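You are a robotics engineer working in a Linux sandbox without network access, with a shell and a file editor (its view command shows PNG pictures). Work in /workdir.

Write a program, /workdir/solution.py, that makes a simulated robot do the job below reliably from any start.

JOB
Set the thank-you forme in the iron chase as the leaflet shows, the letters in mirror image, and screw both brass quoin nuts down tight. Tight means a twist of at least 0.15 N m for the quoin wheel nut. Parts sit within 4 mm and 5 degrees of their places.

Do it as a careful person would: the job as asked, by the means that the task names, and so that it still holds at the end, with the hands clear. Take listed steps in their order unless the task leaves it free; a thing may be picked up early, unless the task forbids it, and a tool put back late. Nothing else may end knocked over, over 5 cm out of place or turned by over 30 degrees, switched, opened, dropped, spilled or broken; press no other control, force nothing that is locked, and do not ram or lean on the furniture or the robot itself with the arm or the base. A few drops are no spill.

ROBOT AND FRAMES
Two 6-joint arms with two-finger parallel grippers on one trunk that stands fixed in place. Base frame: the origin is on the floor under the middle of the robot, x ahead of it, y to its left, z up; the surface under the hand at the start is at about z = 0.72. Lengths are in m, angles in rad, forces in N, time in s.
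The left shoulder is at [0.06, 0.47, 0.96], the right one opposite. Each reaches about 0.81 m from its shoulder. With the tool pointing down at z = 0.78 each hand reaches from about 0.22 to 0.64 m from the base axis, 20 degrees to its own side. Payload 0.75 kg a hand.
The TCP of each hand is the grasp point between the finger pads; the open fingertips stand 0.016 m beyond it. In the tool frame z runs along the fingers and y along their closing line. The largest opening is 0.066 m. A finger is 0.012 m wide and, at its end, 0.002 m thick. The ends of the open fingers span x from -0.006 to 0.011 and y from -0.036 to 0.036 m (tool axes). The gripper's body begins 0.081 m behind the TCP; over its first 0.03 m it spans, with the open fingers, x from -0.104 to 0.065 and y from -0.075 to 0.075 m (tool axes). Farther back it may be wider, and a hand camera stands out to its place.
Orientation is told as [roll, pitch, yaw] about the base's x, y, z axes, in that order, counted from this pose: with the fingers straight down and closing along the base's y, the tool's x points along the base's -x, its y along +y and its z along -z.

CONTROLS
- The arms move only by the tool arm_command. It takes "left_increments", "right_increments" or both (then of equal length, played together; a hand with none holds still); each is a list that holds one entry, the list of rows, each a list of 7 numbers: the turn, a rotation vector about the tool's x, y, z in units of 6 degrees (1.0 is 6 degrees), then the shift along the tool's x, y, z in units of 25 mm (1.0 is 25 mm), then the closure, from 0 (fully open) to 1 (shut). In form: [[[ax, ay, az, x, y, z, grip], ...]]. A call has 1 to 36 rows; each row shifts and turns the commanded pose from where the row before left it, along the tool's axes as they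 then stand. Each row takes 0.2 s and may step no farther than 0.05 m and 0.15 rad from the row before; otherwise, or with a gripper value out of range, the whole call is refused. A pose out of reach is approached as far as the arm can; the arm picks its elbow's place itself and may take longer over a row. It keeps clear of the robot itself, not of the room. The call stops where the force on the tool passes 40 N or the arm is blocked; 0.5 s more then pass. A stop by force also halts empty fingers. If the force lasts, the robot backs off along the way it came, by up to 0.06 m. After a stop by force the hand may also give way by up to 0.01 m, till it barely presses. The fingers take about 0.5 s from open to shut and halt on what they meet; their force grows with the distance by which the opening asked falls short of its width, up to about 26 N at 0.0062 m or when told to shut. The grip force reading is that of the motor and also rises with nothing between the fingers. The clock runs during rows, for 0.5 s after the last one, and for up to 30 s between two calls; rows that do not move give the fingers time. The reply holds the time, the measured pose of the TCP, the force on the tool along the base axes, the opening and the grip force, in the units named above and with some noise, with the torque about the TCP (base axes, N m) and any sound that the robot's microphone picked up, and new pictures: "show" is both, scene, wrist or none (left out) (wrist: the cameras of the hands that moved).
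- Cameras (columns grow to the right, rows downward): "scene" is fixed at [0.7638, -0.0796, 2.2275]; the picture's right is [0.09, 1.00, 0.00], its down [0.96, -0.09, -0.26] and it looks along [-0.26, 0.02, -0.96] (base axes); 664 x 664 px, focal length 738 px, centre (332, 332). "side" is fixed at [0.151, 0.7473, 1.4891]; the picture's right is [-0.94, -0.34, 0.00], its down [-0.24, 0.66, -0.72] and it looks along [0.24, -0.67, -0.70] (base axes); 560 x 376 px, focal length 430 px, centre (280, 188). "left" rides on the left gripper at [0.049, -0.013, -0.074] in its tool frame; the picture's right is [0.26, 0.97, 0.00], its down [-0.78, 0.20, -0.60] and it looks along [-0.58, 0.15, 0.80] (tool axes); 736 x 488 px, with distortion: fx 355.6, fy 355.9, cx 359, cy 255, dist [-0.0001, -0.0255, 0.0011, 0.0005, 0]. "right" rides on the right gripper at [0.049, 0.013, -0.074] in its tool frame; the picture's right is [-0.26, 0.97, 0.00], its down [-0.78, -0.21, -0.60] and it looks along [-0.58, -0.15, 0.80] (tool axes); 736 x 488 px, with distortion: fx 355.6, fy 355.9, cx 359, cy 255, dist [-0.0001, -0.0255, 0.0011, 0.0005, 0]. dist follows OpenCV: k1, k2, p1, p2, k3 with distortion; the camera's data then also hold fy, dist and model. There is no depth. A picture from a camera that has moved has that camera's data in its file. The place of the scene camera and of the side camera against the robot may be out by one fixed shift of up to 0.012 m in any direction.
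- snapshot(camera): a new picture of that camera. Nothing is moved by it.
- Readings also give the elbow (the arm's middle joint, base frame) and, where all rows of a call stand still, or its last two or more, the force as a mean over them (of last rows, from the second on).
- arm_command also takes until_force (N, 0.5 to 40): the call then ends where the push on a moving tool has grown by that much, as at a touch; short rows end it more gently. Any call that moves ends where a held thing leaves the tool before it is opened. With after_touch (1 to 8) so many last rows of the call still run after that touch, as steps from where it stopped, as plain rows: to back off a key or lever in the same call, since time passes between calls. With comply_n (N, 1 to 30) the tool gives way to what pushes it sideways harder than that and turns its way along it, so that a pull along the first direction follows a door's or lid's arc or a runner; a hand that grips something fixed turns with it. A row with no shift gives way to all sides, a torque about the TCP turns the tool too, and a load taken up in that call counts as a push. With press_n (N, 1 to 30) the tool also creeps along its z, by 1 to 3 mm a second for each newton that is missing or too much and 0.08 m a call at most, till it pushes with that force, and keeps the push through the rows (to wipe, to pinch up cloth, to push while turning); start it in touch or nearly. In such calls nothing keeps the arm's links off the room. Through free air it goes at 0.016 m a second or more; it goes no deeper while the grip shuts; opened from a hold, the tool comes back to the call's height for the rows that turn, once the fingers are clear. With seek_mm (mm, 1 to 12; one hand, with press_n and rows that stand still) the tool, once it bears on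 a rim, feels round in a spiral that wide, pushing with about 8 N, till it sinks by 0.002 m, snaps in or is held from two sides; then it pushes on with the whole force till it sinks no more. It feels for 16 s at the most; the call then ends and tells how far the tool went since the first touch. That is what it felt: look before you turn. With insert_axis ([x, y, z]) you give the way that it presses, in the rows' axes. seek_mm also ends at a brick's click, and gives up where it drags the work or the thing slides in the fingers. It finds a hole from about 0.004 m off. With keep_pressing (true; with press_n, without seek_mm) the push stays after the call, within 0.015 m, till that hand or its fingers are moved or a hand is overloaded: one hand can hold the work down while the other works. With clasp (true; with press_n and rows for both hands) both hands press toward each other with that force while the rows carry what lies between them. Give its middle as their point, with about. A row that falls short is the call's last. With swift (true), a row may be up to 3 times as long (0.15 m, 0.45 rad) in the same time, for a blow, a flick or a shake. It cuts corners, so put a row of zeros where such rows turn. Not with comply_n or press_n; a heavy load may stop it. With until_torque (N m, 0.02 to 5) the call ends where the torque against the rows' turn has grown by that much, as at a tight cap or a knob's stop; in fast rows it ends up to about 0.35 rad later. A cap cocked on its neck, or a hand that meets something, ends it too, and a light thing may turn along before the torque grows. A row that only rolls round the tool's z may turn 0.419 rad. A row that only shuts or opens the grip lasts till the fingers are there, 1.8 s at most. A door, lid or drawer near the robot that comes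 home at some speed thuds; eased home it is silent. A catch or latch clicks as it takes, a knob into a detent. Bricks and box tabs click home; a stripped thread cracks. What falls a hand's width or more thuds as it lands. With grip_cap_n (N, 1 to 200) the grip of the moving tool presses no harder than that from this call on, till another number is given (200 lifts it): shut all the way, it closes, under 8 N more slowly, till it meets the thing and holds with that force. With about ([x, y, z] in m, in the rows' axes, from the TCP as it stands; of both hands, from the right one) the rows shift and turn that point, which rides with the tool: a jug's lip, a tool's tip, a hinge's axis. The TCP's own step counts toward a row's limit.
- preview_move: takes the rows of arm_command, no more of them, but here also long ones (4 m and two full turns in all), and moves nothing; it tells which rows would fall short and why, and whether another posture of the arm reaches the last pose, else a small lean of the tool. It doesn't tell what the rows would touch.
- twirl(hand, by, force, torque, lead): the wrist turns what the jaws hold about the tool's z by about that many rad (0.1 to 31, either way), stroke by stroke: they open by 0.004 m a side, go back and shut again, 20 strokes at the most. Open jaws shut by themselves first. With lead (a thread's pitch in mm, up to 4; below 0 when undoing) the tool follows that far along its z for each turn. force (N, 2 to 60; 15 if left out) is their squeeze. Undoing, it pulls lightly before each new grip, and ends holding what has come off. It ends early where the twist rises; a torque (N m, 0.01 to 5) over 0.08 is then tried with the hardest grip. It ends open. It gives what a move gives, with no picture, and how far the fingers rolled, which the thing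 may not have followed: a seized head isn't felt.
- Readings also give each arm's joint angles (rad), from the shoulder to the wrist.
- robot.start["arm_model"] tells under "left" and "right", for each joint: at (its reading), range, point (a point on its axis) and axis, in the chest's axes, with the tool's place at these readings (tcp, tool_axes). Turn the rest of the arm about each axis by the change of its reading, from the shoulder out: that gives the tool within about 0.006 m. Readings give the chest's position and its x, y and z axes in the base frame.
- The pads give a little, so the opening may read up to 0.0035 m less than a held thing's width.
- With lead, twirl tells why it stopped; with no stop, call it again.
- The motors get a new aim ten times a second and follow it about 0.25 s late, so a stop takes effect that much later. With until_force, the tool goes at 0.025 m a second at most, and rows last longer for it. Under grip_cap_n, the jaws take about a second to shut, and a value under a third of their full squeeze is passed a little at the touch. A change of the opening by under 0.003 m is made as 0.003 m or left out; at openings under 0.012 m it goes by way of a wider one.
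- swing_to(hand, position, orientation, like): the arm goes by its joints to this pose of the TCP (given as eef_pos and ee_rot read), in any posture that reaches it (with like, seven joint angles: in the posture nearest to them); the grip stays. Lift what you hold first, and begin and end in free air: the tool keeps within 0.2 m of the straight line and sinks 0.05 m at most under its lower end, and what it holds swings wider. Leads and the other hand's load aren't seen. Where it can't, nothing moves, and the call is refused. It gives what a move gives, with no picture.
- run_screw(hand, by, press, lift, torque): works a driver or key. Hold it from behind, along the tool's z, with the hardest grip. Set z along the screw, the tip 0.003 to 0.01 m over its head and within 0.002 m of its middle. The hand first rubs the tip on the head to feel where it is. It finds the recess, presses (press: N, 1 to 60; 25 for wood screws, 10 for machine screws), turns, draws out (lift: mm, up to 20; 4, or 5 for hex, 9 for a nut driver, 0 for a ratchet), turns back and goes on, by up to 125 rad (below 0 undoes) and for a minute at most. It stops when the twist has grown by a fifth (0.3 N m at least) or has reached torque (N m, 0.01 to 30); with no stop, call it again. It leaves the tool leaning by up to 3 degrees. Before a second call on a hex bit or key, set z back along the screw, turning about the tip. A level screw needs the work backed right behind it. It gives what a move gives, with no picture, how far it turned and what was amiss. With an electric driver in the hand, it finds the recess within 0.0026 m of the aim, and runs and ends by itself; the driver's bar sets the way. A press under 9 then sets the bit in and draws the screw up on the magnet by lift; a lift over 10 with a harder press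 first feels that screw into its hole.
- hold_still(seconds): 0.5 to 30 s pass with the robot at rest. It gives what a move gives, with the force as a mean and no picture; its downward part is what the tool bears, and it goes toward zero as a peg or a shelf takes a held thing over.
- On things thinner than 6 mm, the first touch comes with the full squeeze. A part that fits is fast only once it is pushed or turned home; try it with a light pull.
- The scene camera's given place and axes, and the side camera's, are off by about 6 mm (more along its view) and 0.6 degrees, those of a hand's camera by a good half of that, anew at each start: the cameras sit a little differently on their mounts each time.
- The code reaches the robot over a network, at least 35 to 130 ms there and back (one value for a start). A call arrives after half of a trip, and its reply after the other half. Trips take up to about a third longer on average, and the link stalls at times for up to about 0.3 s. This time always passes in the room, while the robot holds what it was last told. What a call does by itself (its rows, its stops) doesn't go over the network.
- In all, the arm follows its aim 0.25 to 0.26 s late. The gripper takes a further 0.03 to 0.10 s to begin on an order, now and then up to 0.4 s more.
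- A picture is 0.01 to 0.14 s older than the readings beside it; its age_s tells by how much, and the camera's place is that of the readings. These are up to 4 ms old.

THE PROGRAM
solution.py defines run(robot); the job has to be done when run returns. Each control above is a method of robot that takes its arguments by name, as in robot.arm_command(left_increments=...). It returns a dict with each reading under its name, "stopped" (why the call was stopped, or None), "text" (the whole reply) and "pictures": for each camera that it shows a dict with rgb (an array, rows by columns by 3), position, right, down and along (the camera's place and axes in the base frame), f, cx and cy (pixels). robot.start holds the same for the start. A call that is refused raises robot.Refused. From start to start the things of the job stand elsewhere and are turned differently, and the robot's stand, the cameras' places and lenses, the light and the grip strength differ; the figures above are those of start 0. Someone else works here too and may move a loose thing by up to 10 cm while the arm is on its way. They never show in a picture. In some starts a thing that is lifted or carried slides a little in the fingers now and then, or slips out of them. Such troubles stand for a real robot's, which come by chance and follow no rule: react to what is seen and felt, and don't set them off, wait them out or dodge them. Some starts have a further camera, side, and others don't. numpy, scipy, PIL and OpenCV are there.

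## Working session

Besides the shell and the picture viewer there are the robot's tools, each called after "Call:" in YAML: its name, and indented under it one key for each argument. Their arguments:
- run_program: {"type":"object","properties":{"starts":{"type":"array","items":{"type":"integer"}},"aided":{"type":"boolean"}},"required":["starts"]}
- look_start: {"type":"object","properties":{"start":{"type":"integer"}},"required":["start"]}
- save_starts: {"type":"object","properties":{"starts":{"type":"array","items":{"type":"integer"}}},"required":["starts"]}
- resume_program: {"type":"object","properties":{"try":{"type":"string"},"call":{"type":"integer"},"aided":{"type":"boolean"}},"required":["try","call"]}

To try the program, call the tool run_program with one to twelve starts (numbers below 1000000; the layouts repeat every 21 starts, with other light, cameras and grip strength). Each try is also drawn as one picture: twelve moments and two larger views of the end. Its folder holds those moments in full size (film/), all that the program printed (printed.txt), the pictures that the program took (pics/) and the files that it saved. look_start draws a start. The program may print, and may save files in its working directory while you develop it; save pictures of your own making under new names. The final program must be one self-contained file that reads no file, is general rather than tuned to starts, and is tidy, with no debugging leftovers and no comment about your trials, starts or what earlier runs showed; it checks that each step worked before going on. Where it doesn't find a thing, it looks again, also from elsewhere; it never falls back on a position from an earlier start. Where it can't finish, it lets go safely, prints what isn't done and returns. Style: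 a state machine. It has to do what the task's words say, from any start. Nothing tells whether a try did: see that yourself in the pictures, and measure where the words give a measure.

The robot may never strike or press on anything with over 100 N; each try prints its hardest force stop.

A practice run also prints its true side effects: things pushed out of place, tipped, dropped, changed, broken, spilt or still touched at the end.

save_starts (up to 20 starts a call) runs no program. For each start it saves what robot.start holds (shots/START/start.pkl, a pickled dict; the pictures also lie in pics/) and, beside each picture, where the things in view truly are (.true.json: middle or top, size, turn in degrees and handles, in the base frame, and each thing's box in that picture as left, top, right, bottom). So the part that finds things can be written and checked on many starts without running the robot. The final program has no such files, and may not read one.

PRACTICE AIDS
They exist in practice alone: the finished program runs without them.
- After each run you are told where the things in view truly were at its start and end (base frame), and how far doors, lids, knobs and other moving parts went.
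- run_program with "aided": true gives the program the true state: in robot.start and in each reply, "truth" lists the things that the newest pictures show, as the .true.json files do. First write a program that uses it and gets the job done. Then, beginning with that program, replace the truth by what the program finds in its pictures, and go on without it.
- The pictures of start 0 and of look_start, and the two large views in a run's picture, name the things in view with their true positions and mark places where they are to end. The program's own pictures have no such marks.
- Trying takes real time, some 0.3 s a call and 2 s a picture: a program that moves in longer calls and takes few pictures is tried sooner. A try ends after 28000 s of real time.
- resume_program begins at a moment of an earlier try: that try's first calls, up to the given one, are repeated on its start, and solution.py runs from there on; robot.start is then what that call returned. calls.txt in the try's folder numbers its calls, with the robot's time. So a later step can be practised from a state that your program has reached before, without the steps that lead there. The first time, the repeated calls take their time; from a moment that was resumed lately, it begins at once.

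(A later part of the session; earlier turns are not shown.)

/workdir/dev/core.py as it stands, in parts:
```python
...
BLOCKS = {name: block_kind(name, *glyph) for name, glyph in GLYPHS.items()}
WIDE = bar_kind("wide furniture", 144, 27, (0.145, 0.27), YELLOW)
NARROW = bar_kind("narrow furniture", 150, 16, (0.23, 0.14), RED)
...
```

```bash
cd /workdir/runs; for s in 0 1 3 4 5 7 8 14 15 23 27 31; do echo "== $s"; grep -E "DROP|retrieve [0-9]|CRASH|^!!" 024_start$s/log.txt | grep -v -E "test drop|recover: the" | sed -E 's/ +/ /g; s/\[ /[/g; s/(yaw -?[0-9]+)\.[0-9]+/\1/; s/furniture//; s/stopped in row//; s/wood //' | cut -c1-135 | awk '!/retrieve 0.00/' | head -16; done
```

```text
== 0
!! #104 grasp: the part does not show under the hand
 DROP heart 354.7 17.3 766.0 145.8d
 #703 retrieve 0.90 [322. 14.8 719.8] [0. 0. 144.5] flat true heart o [318. 16.] z [720. 743.] yaw 54
!! #1164 grasp:  6 (right hand): the held thing left the tool; the commanded pose is now the measured one
 #1173 retrieve 0.97 [280.4 1.1 719.8] [0. -0. 88.5] flat true wide furnitu [276. 2.] z [720. 734.] yaw 88
!! #1252 grasp:  7 (left hand): the held thing left the tool; the commanded pose is now the measured one
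 #1261 retrieve 0.94 [281.6 0.3 719.3] [-0. -0. 122.1] flat true wide furnitu [278. 1.] z [720. 734.] yaw 122
!! #1556 grasp:  6 (right hand): the held thing left the tool; the commanded pose is now the measured one
!! #1618 grasp:  7 (left hand): the held thing left the tool; the commanded pose is now the measured one
!! #1676 grasp:  6 (right hand): the held thing left the tool; the commanded pose is now the measured one
!! #1902 to do 6
== 1
 DROP narrow  614.6 -307.8 771.2 4.8d
 #124 retrieve 0.87 [613.8 -320.6 728.1] [-1.5 7.1 12.5] true narrow furni [614. -317.] z [720. 755.] yaw 3
!! #163 nudge: the narrow  is not where it was
 #170 retrieve 0.84 [486. 18.5 726.2] [-0. -0.1 -0.3] flat true narrow furni [484. 20.] z [726. 742.] yaw 90
 DROP wide  515.3 -205.4 769.6 91.6d
 #221 retrieve 0.85 [504.8 -207.2 738.5] [-0.6 -4.2 94.5] true wide furnitu [505. -205.] z [734. 758.] yaw 95
!! #428 grasp: the part does not show under the hand
 DROP T 443.7 44.4 772.0 -4.5d
 #496 retrieve 0.28 [490. -10.9 726. ] [0.1 0. 89.6] flat true letter [521. 0.] z [726. 749.] yaw -90
 #499 retrieve 0.17 [493.7 -10. 726. ] [0.1 0. 95.2] flat true letter [521. 0.] z [726. 749.] yaw -90
 #502 retrieve 0.02 [488.3 -7.9 738.8] [-28.6 -19.4 81.6] true letter [521. 0.] z [726. 749.] yaw -90
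!! #509 inspect: the T is not where it was
 #515 retrieve 0.27 [489.2 -10.2 726.1] [0.1 0. 88.2] flat true letter [521. 0.] z [726. 749.] yaw -90
 #518 retrieve 0.17 [493.8 -8.7 726. ] [0. 0. 101.8] flat true letter [521. 0.] z [726. 749.] yaw -90
 #521 retrieve 0.11 [497.2 -10.7 726. ] [0.1 0. 88. ] flat true letter [521. 0.] z [726. 749.] yaw -90
!! #528 inspect: the T is not where it was
== 3
 DROP narrow  311.4 -154.1 755.4 66.3d
 #123 retrieve 0.88 [293.4 -146.1 720. ] [0. 0. 74.1] flat true narrow furni [298. -148.] z [720. 736.] yaw -16
 DROP K 514.1 204.0 760.0 14.6d
 #265 retrieve 0.19 [507.5 203.9 726. ] [-0. 0. 179.5] flat true letter [518. 188.] z [726. 766.] yaw 24
!! #757 Not done: K, N, A, H, T, reglet, heart, U, O, Y, heart, wide , narrow furniture, quoin, quoin, nut, nut
!! #757 to do 17
== 4
 DROP narrow  511.4 -38.4 772.0 -9.8d
 #127 retrieve 0.42 [514.2 -40.4 733.8] [-2.3 6.2 161.8] true narrow furni [513. -40.] z [726. 758.] yaw 0
 #130 retrieve 0.41 [514.3 -40.3 733.8] [-2.3 6.2 161.9] true narrow furni [513. -40.] z [726. 758.] yaw 0
 #133 retrieve 0.45 [513.4 -40.5 733.7] [-0. 6.2 161.6] true narrow furni [513. -40.] z [726. 758.] yaw 0
!! #171 nudge: the narrow  is not where it was
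 #178 retrieve 0.81 [486.5 21.4 726.2] [0. -0.1 0.1] flat true narrow furni [486. 20.] z [726. 742.] yaw -90
!! #201 nudge: the narrow  is not where it was
 #207 retrieve 0.93 [488.7 -54.7 725.6] [0.7 0. 175.9] flat true narrow furni [487. -54.] z [726. 742.] yaw -95
 DROP K 513.0 6.6 772.0 0.5d
!! #893 Not done: K, N, A, H, T, reglet, heart, U, O, Y, heart, wide , narrow furniture, quoin, quoin, nut, nut
!! #893 to do 17
== 5
 DROP wide  515.8 -41.9 772.0 94.9d
 #188 retrieve 0.45 [519. -40.2 734.4] [3. 7.3 112.3] true wide furnitu [515. -42.] z [726. 759.] yaw 112
 #191 retrieve 0.92 [514.7 -42.1 735.1] [0. 7.7 112.1] true wide furnitu [515. -42.] z [726. 759.] yaw 112
!! #237 grasp: the part does not show under the hand
 DROP N 509.5 76.8 784.0 0.4d
!! #918 Not done: N, A, H, T, reglet, heart, U, O, Y, heart, wide , narrow furniture, quoin, quoin, nut, nut
!! #918 to do 16
== 7
 DROP N 478.5 -13.9 783.9 -9.3d
 #250 retrieve 0.67 [469. -8. 725.8] [-0.1 0. 17.8] flat true letter [521. -3.] z [726. 749.] yaw -90
 #253 retrieve 0.66 [469. -7.7 725.9] [-0. 0. 18.] flat true letter [471. -12.] z [726. 749.] yaw 107
 #257 retrieve 0.71 [469. -7.7 725.9] [0. 0. 18.] flat true letter [471. -12.] z [726. 749.] yaw 107
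!! #270 carry:  10 (right hand): the held thing left the tool; the commanded pose is now the measured one
 #278 retrieve 0.71 [443. -60.9 726. ] [-0. -0. 1.1] flat true letter [444. -65.] z [726. 749.] yaw 90
 DROP A 393.3 -25.2 783.2 -11.1d
!! #928 Not done: A, H, T, reglet, heart, U, O, Y, heart, wide , narrow furniture, quoin, quoin, nut, nut
!! #928 to do 15
== 8
!! #122 stage: something lies on the spot
 DROP A 476.4 104.8 782.6 -54.8d
 #334 retrieve 0.17 [507.2 43.1 749. ] [0.9 -0.3 -161.7] true letter [521. 48.] z [726. 749.] yaw -90
 #337 retrieve 0.16 [513.2 42.6 749.1] [0.9 -0.2 -161.6] true letter [521. 48.] z [726. 749.] yaw -90
 #340 retrieve 0.15 [509.1 42.9 749. ] [0.8 -0.3 -161.9] true letter [521. 48.] z [726. 749.] yaw -90
!! #869 Not done: A, H, T, reglet, heart, U, O, Y, heart, wide , narrow furniture, quoin, quoin, nut, nut
!! #869 to do 15
== 14
 DROP narrow  545.8 -141.6 772.0 -0.2d
 #120 retrieve 0.93 [543.6 -136.1 736.6] [0. -8.3 8.7] true narrow furni [547. -135.] z [726. 761.] yaw -81
!! #260 grasp: the part does not show under the hand
 DROP N 468.6 32.2 784.0 26.9d
 DROP reglet 431.2 -165.8 772.0 90.9d
 #638 retrieve 0.92 [415.9 -162.8 737. ] [-0. 9.3 89.6] true reglet strip [419. -160.] z [726. 760.] yaw 90
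 DROP O 478.6 -32.8 783.2 14.6d
 #929 retrieve 0.68 [476.8 -32.4 748.4] [-3.4 0.1 14.6] true letter [465. -31.] z [726. 749.] yaw -90
 #932 retrieve 0.70 [476.4 -32.5 748.4] [-3.4 0.1 13.9] true letter [480. -30.] z [749. 773.] yaw -76
 #936 retrieve 0.31 [476.5 -32.7 748.3] [-3.4 0. 13.6] true letter [480. -30.] z [749. 773.] yaw -76
 DROP heart 355.3 54.0 766.0 -81.4d
 #1125 retrieve 0.17 [285.6 30.1 720. ] [0. -0. 37.6] flat true heart o [305. 41.] z [720. 748.] yaw 42
 #1128 retrieve 0.11 [284.7 30.7 720. ] [-0. -0. 35.9] flat true heart o [305. 41.] z [720. 748.] yaw 42
 #1131 retrieve 0.15 [282.5 33.4 720. ] [-0. -0. 35.7] flat true heart o [305. 41.] z [720. 748.] yaw 42
!! #1782 Not done: heart, wide , narrow furniture, quoin, quoin, nut, nut
!! #1782 to do 7
== 15
 DROP K 408.3 137.6 772.0 -150.3d
 #285 retrieve 0.16 [362. 54.4 735.8] [10.8 51.4 -28.9] true letter [414. 154.] z [720. 743.] yaw 166
 #288 retrieve 0.13 [389.5 62.9 720. ] [-0. 0. 103.9] flat true letter [414. 154.] z [720. 743.] yaw 166
!! #807 Not done: K, N, A, H, T, reglet, heart, U, O, Y, heart, wide , narrow furniture, quoin, quoin, nut, nut
!! #807 to do 17
== 23
 DROP wide  538.1 -105.7 766.2 63.6d
 #168 retrieve 0.90 [523.2 -95.3 725.2] [-0.8 0.1 69.8] flat true wide furnitu [527. -96.] z [726. 740.] yaw -110
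!! #216 grasp: the part does not show under the hand
 DROP K 586.9 120.9 771.1 28.7d
 #246 retrieve 0.01 [477. 102.9 727.2] [61.2 34.3 153.8] true letter [593. 92.] z [720. 747.] yaw 133
!! #755 Not done: K, N, A, H, T, reglet, heart, U, O, Y, heart, wide , narrow furniture, quoin, quoin, nut, nut
!! #755 to do 17
== 27
 DROP wide  402.0 -14.2 772.0 92.5d
 #194 retrieve 0.87 [351.6 -17.2 719.7] [0. 0.1 102.6] flat 
!! #205 grasp:  6 (right hand): the held thing left the tool; the commanded pose is now the measured one
 #213 retrieve 0.96 [352.7 -18.3 719.5] [0. 0.1 103. ] flat true wide furnitu [354. -17.] z [720. 734.] yaw -77
 DROP K 610.8 152.8 772.0 2.2d
!! #827 Not done: K, N, A, H, T, reglet, heart, U, O, Y, heart, wide , narrow furniture, quoin, quoin, nut, nut
!! #827 to do 17
== 31
!! #121 grasp:  6 (right hand): the held thing left the tool; the commanded pose is now the measured one
 #129 retrieve 0.91 [452.4 -576.5 719.6] [-0. -0. 39.4] flat true narrow furni [451. -577.] z [720. 734.] yaw 130
 DROP narrow  591.0 -252.3 779.8 -42.5d
 #153 retrieve 0.77 [583.8 -270. 733. ] [1.2 -10.4 37.2] true narrow furni [584. -271.] z [720. 760.] yaw -52
 DROP A 425.6 89.9 778.0 36.7d
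 #355 retrieve 0.16 [392.4 124.9 720. ] [0. -0. -74.7] flat true letter [407. 126.] z [720. 752.] yaw -178
 #358 retrieve 0.03 [427.3 95. 734.9] [-20.5 -41.7 18.8] true letter [407. 126.] z [720. 752.] yaw -178
 #361 retrieve 0.07 [424. 94.9 734.3] [-13.5 -34.6 13.5] true letter [407. 126.] z [720. 752.] yaw -178
!! #961 Not done: A, H, T, reglet, heart, U, O, Y, heart, wide , narrow furniture, quoin, quoin, nut, nut
!! #961 to do 15
```

```bash
cd /workdir; ls; wc -l src/*.py; ls dev | head -120 | tr '\n' ' '
```

```text
dev
pics
runs
shots
solution.py
src
start0
tmp
    15 src/00_head.py
   102 src/10_geometry.py
    76 src/20_kinematics.py
   221 src/30_sight.py
   269 src/40_arm.py
   118 src/50_chase.py
   251 src/60_parts.py
    46 src/62_tracking.py
    26 src/65_leaflet.py
   177 src/70_room.py
    36 src/75_forme.py
   325 src/80_plans.py
    47 src/85_survey.py
   571 src/90_job.py
  2280 total
arm0.py base0.py build.py common.py core.py e50.py e51.py e52.py e53.py e54.py e55.py e56.py ed.py exp1.py fake.py full.py hook.py kin.py lg.py mock.py opt.py opt_drop.py opt_full.py opt_res.py opt_short.py opt_tmp.py replay.py resume.py sfm.py t1.py t10.py t11.py t12.py t13.py t14.py t15.py t16.py t17.py t18.py t19.py t2.py t20.py t21.py t22.py t23.py t24.py t25.py t26.py t27.py t28.py t29.py t3.py t30.py t31.py t32.py t33.py t34.py t35.py t36.py t37.py t4.py t40.py t41.py t42.py t43.py t44.py t45.py t46.py t47.py t48.py t49.py t5.py t50.py t51.py t52.py t53.py t54.py t55.py t56.py t57.py t58.py t59.py t6.py t60.py t61.py t62.py t63.py t64.py t65.py t66.py t67.py t68.py t69.py t7.py t70.py t71.py t72.py t73.py t74.py t75.py t76.py t77.py t78.py t79.py t8.py t80.py t81.py t82.py t83.py t9.py viz.py x1.py x2.py x3.py x4.py 
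```

```bash
cd /workdir; cat src/90_job.py
```

```text
# ------------------------------------------------------------------ the job

PARKS = {"left": hand_pose(340, 517, 930, 0.17), "right": hand_pose(340, -517, 930, -0.17)}
# Views of the chase: the spot in it (for the left arm), the camera's distance, the hand's facing and the slant.
CHASE_VIEWS = [((0, 0), 330, 0.0, 0.2), ((0, 0), 270, 1.1, 0.3), ((-40, 40), 190, 2.0, 0.3), ((40, 40), 170, 0.6, 0.1),
               ((-40, -40), 170, -0.5, 0.2), ((0, 0), 270, -1.2, 0.3), ((-40, 40), 200, -2.1, 0.3)]
MOST_SETBACKS = 16
MOST_PUSHES = 10
MOST_SHOVES = 6
MOST_TURNS = 40
TIGHT = 0.17
FAINT = 0.25
# Where a nut is tried on its stud: along the camera's line of sight, which is the least sure, and across it.
NUT_TRIES = [(0, 0), (-1.3, 0), (1.3, 0), (0, -1.2), (0, 1.2), (-2.6, 0), (2.6, 0)]


class Job:
    """The state machine. A state is a method that does one step, checks it and returns the next state."""

    def __init__(self, robot):
        self.robot, self.room = robot, Room()
        self.arms = [Arm(robot, side) for side in SHOULDERS]
        self.to_do = forme()
        self.calibration = self.coverage = None
        self.thing = self.plan = self.stroke = None
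        self.expected = []
        self.reviewed = False
        self.refusals = self.pushes = 0

    @property
    def slot(self):
        return self.to_do[0]

    @property
    def goal(self):
        return self.room.chase @ self.slot.pose

    def run(self):
        state = self.prepare
        while state:
            state = self.step(state)
        self.finish()

    def step(self, state):
        """Runs a state. Whatever goes wrong in it counts against the present slot."""
        try:
            return state()
        except Exception as setback:
            print(f"{state.__name__}: {setback}")
            self.slot.setbacks += 1
            return self.recover if self.slot.setbacks < MOST_SETBACKS + 5 else None

    def finish(self):
        """Lays down what is still held, takes the hands clear and tells what is left to do."""
        arm = self.arm
        if arm.load:
            pose = arm.pose @ arm.in_hand
            with suppress(Setback, self.robot.Refused):
                arm.descend(raised(arm.pose, origin(resting(arm.load.kind, pose, self.room.supports(), 1) - pose)[2]))
            with suppress(Setback, self.robot.Refused):
                self.let_go()
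        for arm in self.arms:
            with suppress(Setback, self.robot.Refused):
                self.park(arm)
        if self.to_do:
            print("Not done:", ", ".join(slot.kind.name for slot in self.to_do))

    # Moves and looks that several states share.

    def nearest_arm(self, point):
        return min(self.arms, key=lambda arm: length(point - SHOULDERS[arm.side]))

    def park(self, arm):
        if not arm.parked:
            arm.drift = np.eye(4)
            arm.follow(self.room.route(arm, PARKS[arm.side]))
            arm.parked = True

    def travel(self, arm, pose, opening=None):
        """Takes an arm to a pose, with the other one out of its way."""
        for other in self.arms:
            if other is not arm:
                self.park(other)
        self.arm, arm.parked, arm.drift = arm, False, np.eye(4)
        if opening is not None:
            arm.asked_opening = opening
        arm.follow(self.room.route(arm, pose))
        arm.anchor()

    def view_from_above(self, arm, sights, distance, facing=None, slant=0.0):
        pose = self.room.viewpoint(arm, sights, distance, facing, slant)
        if pose is None:
            return None
        self.travel(arm, pose, FULL_OPENING)
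        return arm.look()

    def lift(self, height=HOVER):
        """Raises the hand, drawing it out from under the stand first."""
        points = moved(self.arm.pose, self.arm.extent())
        out = STAND_FRONT + 6 - points[points[:, 2] < STAND_TOP, 0].min(initial=np.inf)
        if out > 0:
            self.arm.glide(shift(out + 4, 0, 5) @ self.arm.pose)
        self.arm.glide(raised(self.arm.pose, height))

    def align(self, view):
        """Corrects the arm's pose, and the view's, by where the chase shows."""
        found = fit_pose([view], chase_shape, self.room.chase, [1, 1, 0.6, 0.003, 0.003, 0.003], (6, 5, 4),
                         self.room.boxes() + self.room.studs())
        if found.matched > 25 and found.share > 0.5 and length(found.values[:3]) < 2.5:
            correction = self.room.chase @ inverse(found.pose)
            self.arm.drift, view.pose = correction @ self.arm.drift, correction @ view.pose

    def locate(self, view, reach):
        """Updates the present thing's pose from a view, and says whether it shows well enough."""
        found = max((find_near(view, Thing(self.thing.kind, pose), reach, self.room.blockers(self.thing))
                     for pose in [self.thing.pose] + self.expected), key=lambda fitted: fitted.matched * fitted.share)
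        sure = found.share > 0.55 and found.matched > 20 and found.doubt[:2].max() < 1.2
        if sure:
            self.thing.pose, self.expected = found.pose, []
        return sure

    def locate_in_chase(self):
        self.arm.grip(FULL_OPENING)
        view = self.arm.look()
        for facing in (0.0, 1.2, -1.2, None):
            if view:
                self.align(view)
                if self.locate(view, 12):
                    return
            if facing is not None:
                view = self.view_from_above(self.arm, self.thing.box.surface(50), 200, facing)
        self.lose()

    def lose(self):
        """Gives up what was known of the present thing, so that it is searched for."""
        self.room.forget(self.thing)
        self.slot.fallen = self.thing
        self.coverage = Coverage(origin(self.thing.pose), [self.room.leaflet])
        self.arm.load, self.expected = None, []
        raise Setback(f"the {self.thing.kind.name} is not where it was")

    def check_hold(self):
        self.thing.pose = self.arm.pose @ self.arm.in_hand
        if not -4.5 < self.arm.opening - self.plan.width < 2:
            self.lose()

    def look_at_load(self):
        """Finds how the thing sits in the fingers; gives the view with the thing blanked out."""
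        arm = self.arm
        view = arm.look()
        self.check_hold()
        found = find_in_hand(view, arm)
        if found.share > 0.5 and found.matched > 15:
            swing = length(untwist(inverse(arm.pose @ arm.in_hand) @ found.pose)[3:])
            arm.in_hand = inverse(arm.pose) @ found.pose
            if swing > 0.15:
                raise Setback("the part has turned in the fingers")
        view.hide(Box(arm.pose @ arm.in_hand, arm.load.kind.size).surface(50), 6)
        return view

    def hand_for(self, pose):
        return pose @ inverse(self.arm.in_hand)

    def put_down(self):
        """Lowers the load onto its target, or until the fingertips are down, and says whether it got there."""
        hand = self.hand_for(raised(self.plan.target, -0.5))
        too_low = origin(self.plan.target)[2] - moved(hand, finger_points(self.arm.opening, (0,)))[:, 2].min()
        return self.arm.descend(raised(hand, max(0, too_low)), 6)

    def let_go(self):
        arm = self.arm
        self.thing.pose = arm.pose @ arm.in_hand
        arm.grip(self.plan.width + RELEASE)
        arm.load = None
        self.lift()

    # The states.

    def prepare(self):
        """Parks the arms, finds the cameras on the hands, and the chase and the leaflet on the table."""
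        for arm in self.arms:
            arm.anchor()
            seen = arm.find_mount(self.robot.start["pictures"][arm.side])
            self.park(arm)
            if not seen:
                arm.find_mount(arm.picture())
        scene = View(self.robot.snapshot(camera="scene")["pictures"]["scene"])
        (chase, chase_score), (leaflet, leaflet_score) = find_chase(scene), find_leaflet(scene)
        if chase_score < 0.3:
            raise Setback("the chase is not in sight")
        self.room.chase, self.room.edge, self.calibration = chase, find_edge(scene), Calibration(chase)
        if leaflet_score > 0.5:
            self.room.leaflet = leaflet_box(leaflet)
        return self.calibrate

    def calibrate(self):
        """Measures the chase and each arm's joint offsets."""
        room, calibration = self.room, self.calibration
        for arm in self.arms:
            if arm.errors.any():
                continue
            mirror = np.sign(SHOULDERS[arm.side][1])
            views = [self.view_from_above(arm, moved(room.chase, FRAME_BAND.points / 2 + (x, mirror * y, 0)),
                                          distance + 15 * self.slot.setbacks, mirror * facing, slant)
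                     for (x, y), distance, facing, slant in CHASE_VIEWS]
            if not calibration.add([view for view in views if view]):
                raise Setback("the views of the chase do not agree")
            chase = calibration.chase_at(calibration.values)
            room.leaflet.pose = shift(*origin(chase - room.chase)) @ room.leaflet.pose
            room.edge += origin(chase - room.chase)[1]
            room.chase = chase
        self.calibration, self.coverage = None, Coverage(origin(room.chase), [room.bed(), room.leaflet])
        return self.survey

    def scan(self):
        coverage = self.coverage
        spots = coverage.next_spots(self.arm.side)
        view = self.view_from_above(self.nearest_arm(spots.mean(0)), spots, coverage.DISTANCES[coverage.round],
                                    coverage.FACINGS[coverage.round])
        if view:
            coverage.tick_off(self.room.spot(view)[0])

    def survey(self):
        """Looks over the whole table once."""
        self.scan()
        return self.choose if self.coverage.roughly_done() else self.survey

    def choose(self):
        """Takes up the next slot: with the part that is in it already, or with one from the table."""
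        if not self.to_do or self.slot.setbacks > MOST_SETBACKS:
            return None
        slot, room, self.pushes = self.slot, self.room, 0
        if slot in room.placed:
            self.thing = room.placed[slot]
            return {QUOIN: self.check_quoin, NUT: self.screw}.get(slot.kind, self.nudge)
        if slot.kind is NUT and slot.offered:
            return self.check_stud
        if slot.fallen and slot.setbacks < MOST_SETBACKS - 5:
            return self.retrieve
        if not self.reviewed and (slot.kind is QUOIN or slot.setbacks > 1):
            return self.review
        candidates = sorted((thing for thing in room.loose if thing.kind is slot.kind),
                            key=lambda thing: -thing.score - room.on_bed(thing))
        wanted = sum(other.kind is slot.kind and other not in room.placed for other in self.to_do)
        if len(candidates) < wanted and self.coverage.goes_on(1 if candidates else 3):
            return self.search
        if not candidates:
            return None
        self.thing = candidates[slot.setbacks // 3 % len(candidates)]
        return self.inspect

    def search(self):
        """Looks at another patch of the table for a part that is missing."""
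        self.scan()
        return self.choose

    def retrieve(self):
        """Looks for a lost part where it was last; it may lie on top of other things."""
        slot, room = self.slot, self.room
        thing, slot.fallen = Thing(slot.kind, slot.fallen.pose), None
        room.loose = [other for other in room.loose if other.lies_flat]
        for facing in (0.0, 1.2, -1.2):
            sights = Box(level(*origin(thing.pose)[:2], BED + WALL, heading(thing.pose)), np.add(slot.kind.size, (60, 60, 0)))
            view = self.view_from_above(self.nearest_arm(origin(thing.pose)), sights.surface(50), 250, facing)
            found = room.retrieve(view, thing) if view else thing
            if found.score > max(thing.score, FAINT):
                thing = found
            if thing.score > 0.7:
                break
        if not thing.score:
            return self.choose
        self.thing = thing
        room.loose.append(thing)
        if thing.lies_flat:
            return self.inspect
        slot.fallen, self.reviewed = thing, False
        return self.grasp

    def inspect(self):
        """Makes sure from near by what the part is, how it lies and what lies round it."""
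        thing = self.thing
        for facing in (None, 1.0):
            view = self.view_from_above(self.nearest_arm(origin(thing.pose)), thing.box.surface(50),
                                        200 + thing.kind.size[0] / 4, facing)
            found = [other for other in self.room.spot(view)[1] if other.kind is thing.kind] if view else []
            if found:
                self.thing = min(found, key=lambda other: length(origin(other.pose - thing.pose)))
                return self.adopt if lies_before(self.room, self.slot, self.thing) and not self.slot.jammed else self.grasp
        self.lose()

    def adopt(self):
        """Leaves a part where it lies on the bed, to be pushed home from there."""
        self.room.forget(self.thing)
        self.room.placed[self.slot], self.reviewed = self.thing, False
        return self.choose

    def shove(self):
        """Pushes a part over the table to where it can be taken."""
        self.push(self.stroke)
        self.thing.pose, self.expected = (self.expected or [self.thing.pose])[0], []
        return self.inspect

    def grasp(self):
        """Takes the part and sees how it sits in the fingers."""
        thing, room = self.thing, self.room
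        plan = self.plan = plan_transfer(room, self.arms, self.slot, thing)
        if (plan is None or plan.awkwardness > AWKWARD) and self.pushes < MOST_SHOVES:
            self.stroke = plan_shove(room, self.arms, thing)
            if self.stroke:
                return self.shove
        if plan is None:
            raise Setback("no way to take it")
        arm, thing.pose = plan.arm, plan.pose
        hand = thing.pose @ plan.skew @ plan.grip
        room.tried.append(hand)
        back = origin(hovering(hand[None])[0] - hand)
        self.travel(arm, shift(*back) @ hand, FULL_OPENING)
        found = find_near(arm.look(), thing, 7, room.blockers(thing))
        least = max(0.45 - 0.03 * self.slot.setbacks, 0.3) if thing.lies_flat else FAINT
        if min(found.share, found.least_share) < least:
            raise Setback("the part does not show under the hand")
        hand = found.pose @ plan.skew @ plan.grip
        above = shift(*back / back[2] * max(thing.kind.size[2] + 5 - tip_of(plan.grip)[2], 0)) @ hand
        arm.asked_opening = plan.opening
        arm.glide(above)
        arm.settle(above, 2.5)
        if not arm.descend(hand):
            raise Setback("the fingers do not get down beside the part")
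        arm.settle(hand, 2, 2)
        arm.grip(0)
        arm.load, arm.in_hand = thing, centred(inverse(arm.pose) @ found.pose @ plan.skew, plan.grip)
        self.check_hold()
        found = find_in_hand(arm.look(), arm, standing=True)
        if found.share < least - 0.03 * self.slot.setbacks:
            self.lose()
        arm.in_hand = inverse(arm.pose) @ found.pose
        room.forget(thing)
        self.refusals, self.slot.fallen = 0, None
        self.lift()
        self.look_at_load()
        return self.carry

    def carry(self):
        """Takes the load to its slot; or to a free spot, if it needs another grip or the slot keeps refusing it."""
        lay_aside = self.refusals >= (4 if self.slot.kind is QUOIN else 2) or self.slot.setbacks > MOST_SETBACKS
        self.plan = plan_delivery(self.room, self.slot, self.plan, lay_aside)
        self.travel(self.arm, raised(self.hand_for(self.plan.target), HOVER - 6))
        self.check_hold()
        if self.plan.staged:
            self.reviewed &= not lay_aside
            return self.stage
        self.refusals += 1
        return {QUOIN: self.seat_quoin, NUT: self.start_nut}.get(self.slot.kind, self.set_down)

    def stage(self):
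        """Lays the part on the table, to be taken again with another grip or by the other arm."""
        self.look_at_load()
        if not self.put_down() and self.slot.setbacks <= MOST_SETBACKS:
            self.room.taken.append(Box(self.plan.target, self.thing.kind.size))
            raise Setback("something lies on the spot")
        self.let_go()
        self.thing.pose, self.thing.score = self.plan.target, 1.0
        self.room.loose.append(self.thing)
        return self.choose

    def line_up(self, height):
        """Brings the load this far over its set-down, by a fresh look at it and at the chase."""
        self.align(self.look_at_load())
        hand = raised(self.hand_for(self.plan.target), height)
        self.arm.glide(hand)
        self.arm.settle(hand, 1.5)

    def leave_in_chase(self, pose):
        self.let_go()
        self.thing.pose = pose
        self.room.placed[self.slot] = self.thing
        return self.choose

    def set_down(self):
        """Lays the part on the chase's bed, near its slot."""
        self.line_up(25)
        if not self.put_down():
            raise Setback("the part does not get down to the bed")
        self.check_hold()
        self.reviewed = False
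        return self.leave_in_chase(level(*origin(self.thing.pose)[:2], BED, heading(self.thing.pose)))

    def nudge(self):
        """Pushes the part towards the far left corner, a stroke at a time, until it sits in its slot."""
        thing, room = self.thing, self.room
        self.locate_in_chase()
        gaps = gaps_to(room.chase, thing, self.goal)
        for axis in np.argsort(-gaps):
            if gaps[axis] > self.slot.play + 0.15 * max(0, self.pushes - 4) and self.pushes < MOST_PUSHES:
                push = plan_push(room, self.arms, thing, self.goal, heading(room.chase) + axis * np.pi / 2,
                                 min(4 + self.pushes, 9))
                if push:
                    self.push(push)
                    return self.nudge
        if gaps.max() > 3.5:
            room.loose.append(room.placed.pop(self.slot))
            self.slot.jammed, self.reviewed = True, False
            raise Setback("the part does not go into its slot")
        for slot, other in room.placed.items():
            if other is not thing and other.overlaps(thing):
                other.pose = room.chase @ slot.pose
        return self.next_slot

    def push(self, push):
        arm = push.arm
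        self.pushes += 1
        self.travel(arm, raised(push.start, 24), push.opening)
        arm.settle(raised(push.start, 24), 2.5)
        if arm.descend(push.start):
            arm.glide(push.end, 2.5, free=False)
            self.expected = [push.outcome]
            back = origin(push.start - push.end)
            arm.glide(shift(*back * min(1, 11 / length(back))) @ push.end, free=False)
        else:
            self.room.tried.append(push.start)
        self.lift()

    def review(self):
        """Looks the forme over; every part that is not at home in its slot is taken up again."""
        room, astray = self.room, []
        sights = moved(room.chase, FRAME_BAND.points * 0.8)
        view = self.view_from_above(self.nearest_arm(origin(room.chase)), sights, 240)
        if view:
            self.align(view)
            for slot, self.thing in room.placed.items():
                if slot.kind not in (QUOIN, NUT):
                    self.expected = [room.chase @ slot.pose]
                    if not self.locate(view, 4) or gaps_to(room.chase, self.thing, room.chase @ slot.pose).max() > slot.play:
                        astray.append(slot)
        self.to_do, self.expected, self.reviewed = astray + self.to_do, [], True
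        return self.choose

    def seat_quoin(self):
        """Lowers the quoin over its stud."""
        self.line_up(22)
        if not self.arm.peck(raised(self.hand_for(self.plan.target), 8), 14):
            raise Setback("the quoin does not go over its stud")
        return self.sink_quoin

    def sink_quoin(self):
        """Lowers the quoin in beside the forme as far as the fingers can follow, and lets it drop home."""
        arm = self.arm
        for yaw in (0, 0, 0.007, -0.007, 0.014, -0.014):
            hand = self.hand_for(self.plan.target @ turn(2, yaw))
            arm.glide(raised(hand, 9), 5, free=False)
            arm.descend(raised(hand, -1))
            self.align(self.look_at_load())
            if moved(arm.pose @ arm.in_hand, QUOIN_ENDS)[:, 2].max() < BED + WALL - 1.5:
                return self.leave_in_chase(self.goal)
        raise Setback("the quoin does not go in beside the forme")

    def check_quoin(self):
        self.locate_in_chase()
        return self.next_slot

    def start_nut(self):
        """Stands the nut on its stud and turns it on, so far that a light pull does not lift it."""
        arm, self.slot.offered = self.arm, True
        for attempt, offset in enumerate(NUT_TRIES):
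            if attempt % 3 == 0:
                self.look_at_load()
            sight = (self.plan.target - self.hand_for(self.plan.target) @ arm.mount)[:2, 3]
            nut = shift(*np.array([sight, [-sight[1], sight[0]]]).T @ offset / length(sight), 0) @ self.plan.target
            arm.glide(self.hand_for(raised(nut, 10)))
            arm.settle(self.hand_for(raised(nut, 10)), 1.5, 2)
            arm.glide(self.hand_for(nut), 4, free=False)
            arm.follow(self.hand_for(nut @ turn(2, -np.linspace(0, NUT_START, 10))), free=False)
            if abs(arm.opening - NUT.size[2]) < 2.5:
                return self.tip_over
            self.check_hold()
            if arm.held_down():
                return self.leave_in_chase(raised(self.goal, 8))
            self.lift(5)
        raise Setback("the nut does not take the thread")

    def tip_over(self):
        """Stands a nut that has flipped in the fingers on the table, and pushes it over."""
        arm = self.arm
        self.plan.width, arm.in_hand = NUT.size[2], arm.in_hand @ shift(0, 0, -8)
        self.lift()
        self.plan = plan_delivery(self.room, self.slot, self.plan, True)
        self.travel(arm, raised(self.hand_for(self.plan.target), HOVER))
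        self.check_hold()
        self.put_down()
        arm.grip(2 * self.plan.width)
        arm.glide(raised(arm.pose, TABLE + 18 - tip_of(arm.pose)[2]) @ shift(0, 18, 0), 4, free=False)
        self.let_go()
        self.slot.fallen, self.slot.offered = self.thing, False
        return self.choose

    def check_stud(self):
        """Sees whether a nut that was lost near the stud is on it after all."""
        sights = Box(self.goal, NUT.size).surface(50)
        view = self.view_from_above(self.nearest_arm(origin(self.goal)), sights, 170)
        self.slot.offered = False
        found = view and find_on_stud(view, self.goal)
        if found and found.share > 0.6 and found.matched > 15:
            self.room.placed[self.slot] = Thing(NUT, found.pose)
        return self.choose

    def nut_height(self):
        """How high the nut stands on its stud, or None if it takes a look from elsewhere to tell."""
        found = find_on_stud(self.arm.look(), self.goal)
        if found.share < 0.6 or found.matched < 15:
            return None
        self.thing.pose = found.pose
        return origin(found.pose - self.goal)[2]

    def screw(self):
        """Gives the nut one more turn, until it is down on the quoin and has held against the twist in two grips."""
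        slot, nut, seat = self.slot, self.thing, self.goal
        arm, hands = plan_stroke(self.room, self.arms, nut, seat)
        above = raised(hands, origin(nut.pose - seat)[2] + 9)
        for index in (0, len(hands) // 2, -1):
            self.travel(arm, above[index], NUT_OPENING)
            height = self.nut_height()
            if height is not None:
                break
        else:
            self.lose()
        tight = slot.firm_readings >= 5 and height < 3
        if tight or slot.turns == MOST_TURNS:
            if not tight:
                print("Not done: a nut does not feel tight")
            self.lift()
            return self.next_slot
        slot.turns += 1
        if index:
            self.travel(arm, above[0])
        hands = raised(hands, max(0, height - 1))
        arm.descend(hands[0])
        arm.settle(hands[0], 2.5)
        if arm.miss(hands[0]) < 4:
            arm.grip(0)
            if abs(arm.opening - NUT.size[1]) < 3.5:
                firm = arm.wring(hands, len(hands) if height > 2.2 else 3, TIGHT)
                slot.firm_readings += firm * (height < 3)
            arm.grip(NUT_OPENING)
            arm.anchor()
        return self.screw

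    def next_slot(self):
        self.to_do.pop(0)
        self.room.tried = []
        return self.choose

    def recover(self):
        """Gets the hand clear after a setback and goes on from what it holds."""
        arm = self.arm
        if not arm.load:
            arm.grip(min(arm.opening + RELEASE, FULL_OPENING))
        self.lift(max(0, TABLE + 55 - tip_of(arm.pose)[2]))
        arm.anchor()
        if self.coverage is None:
            if self.slot.setbacks > MOST_SETBACKS:
                return None
            return self.calibrate if self.calibration else self.prepare
        if arm.load:
            self.check_hold()
            return self.carry
        return self.choose


def run(robot):
    Job(robot).run()
```

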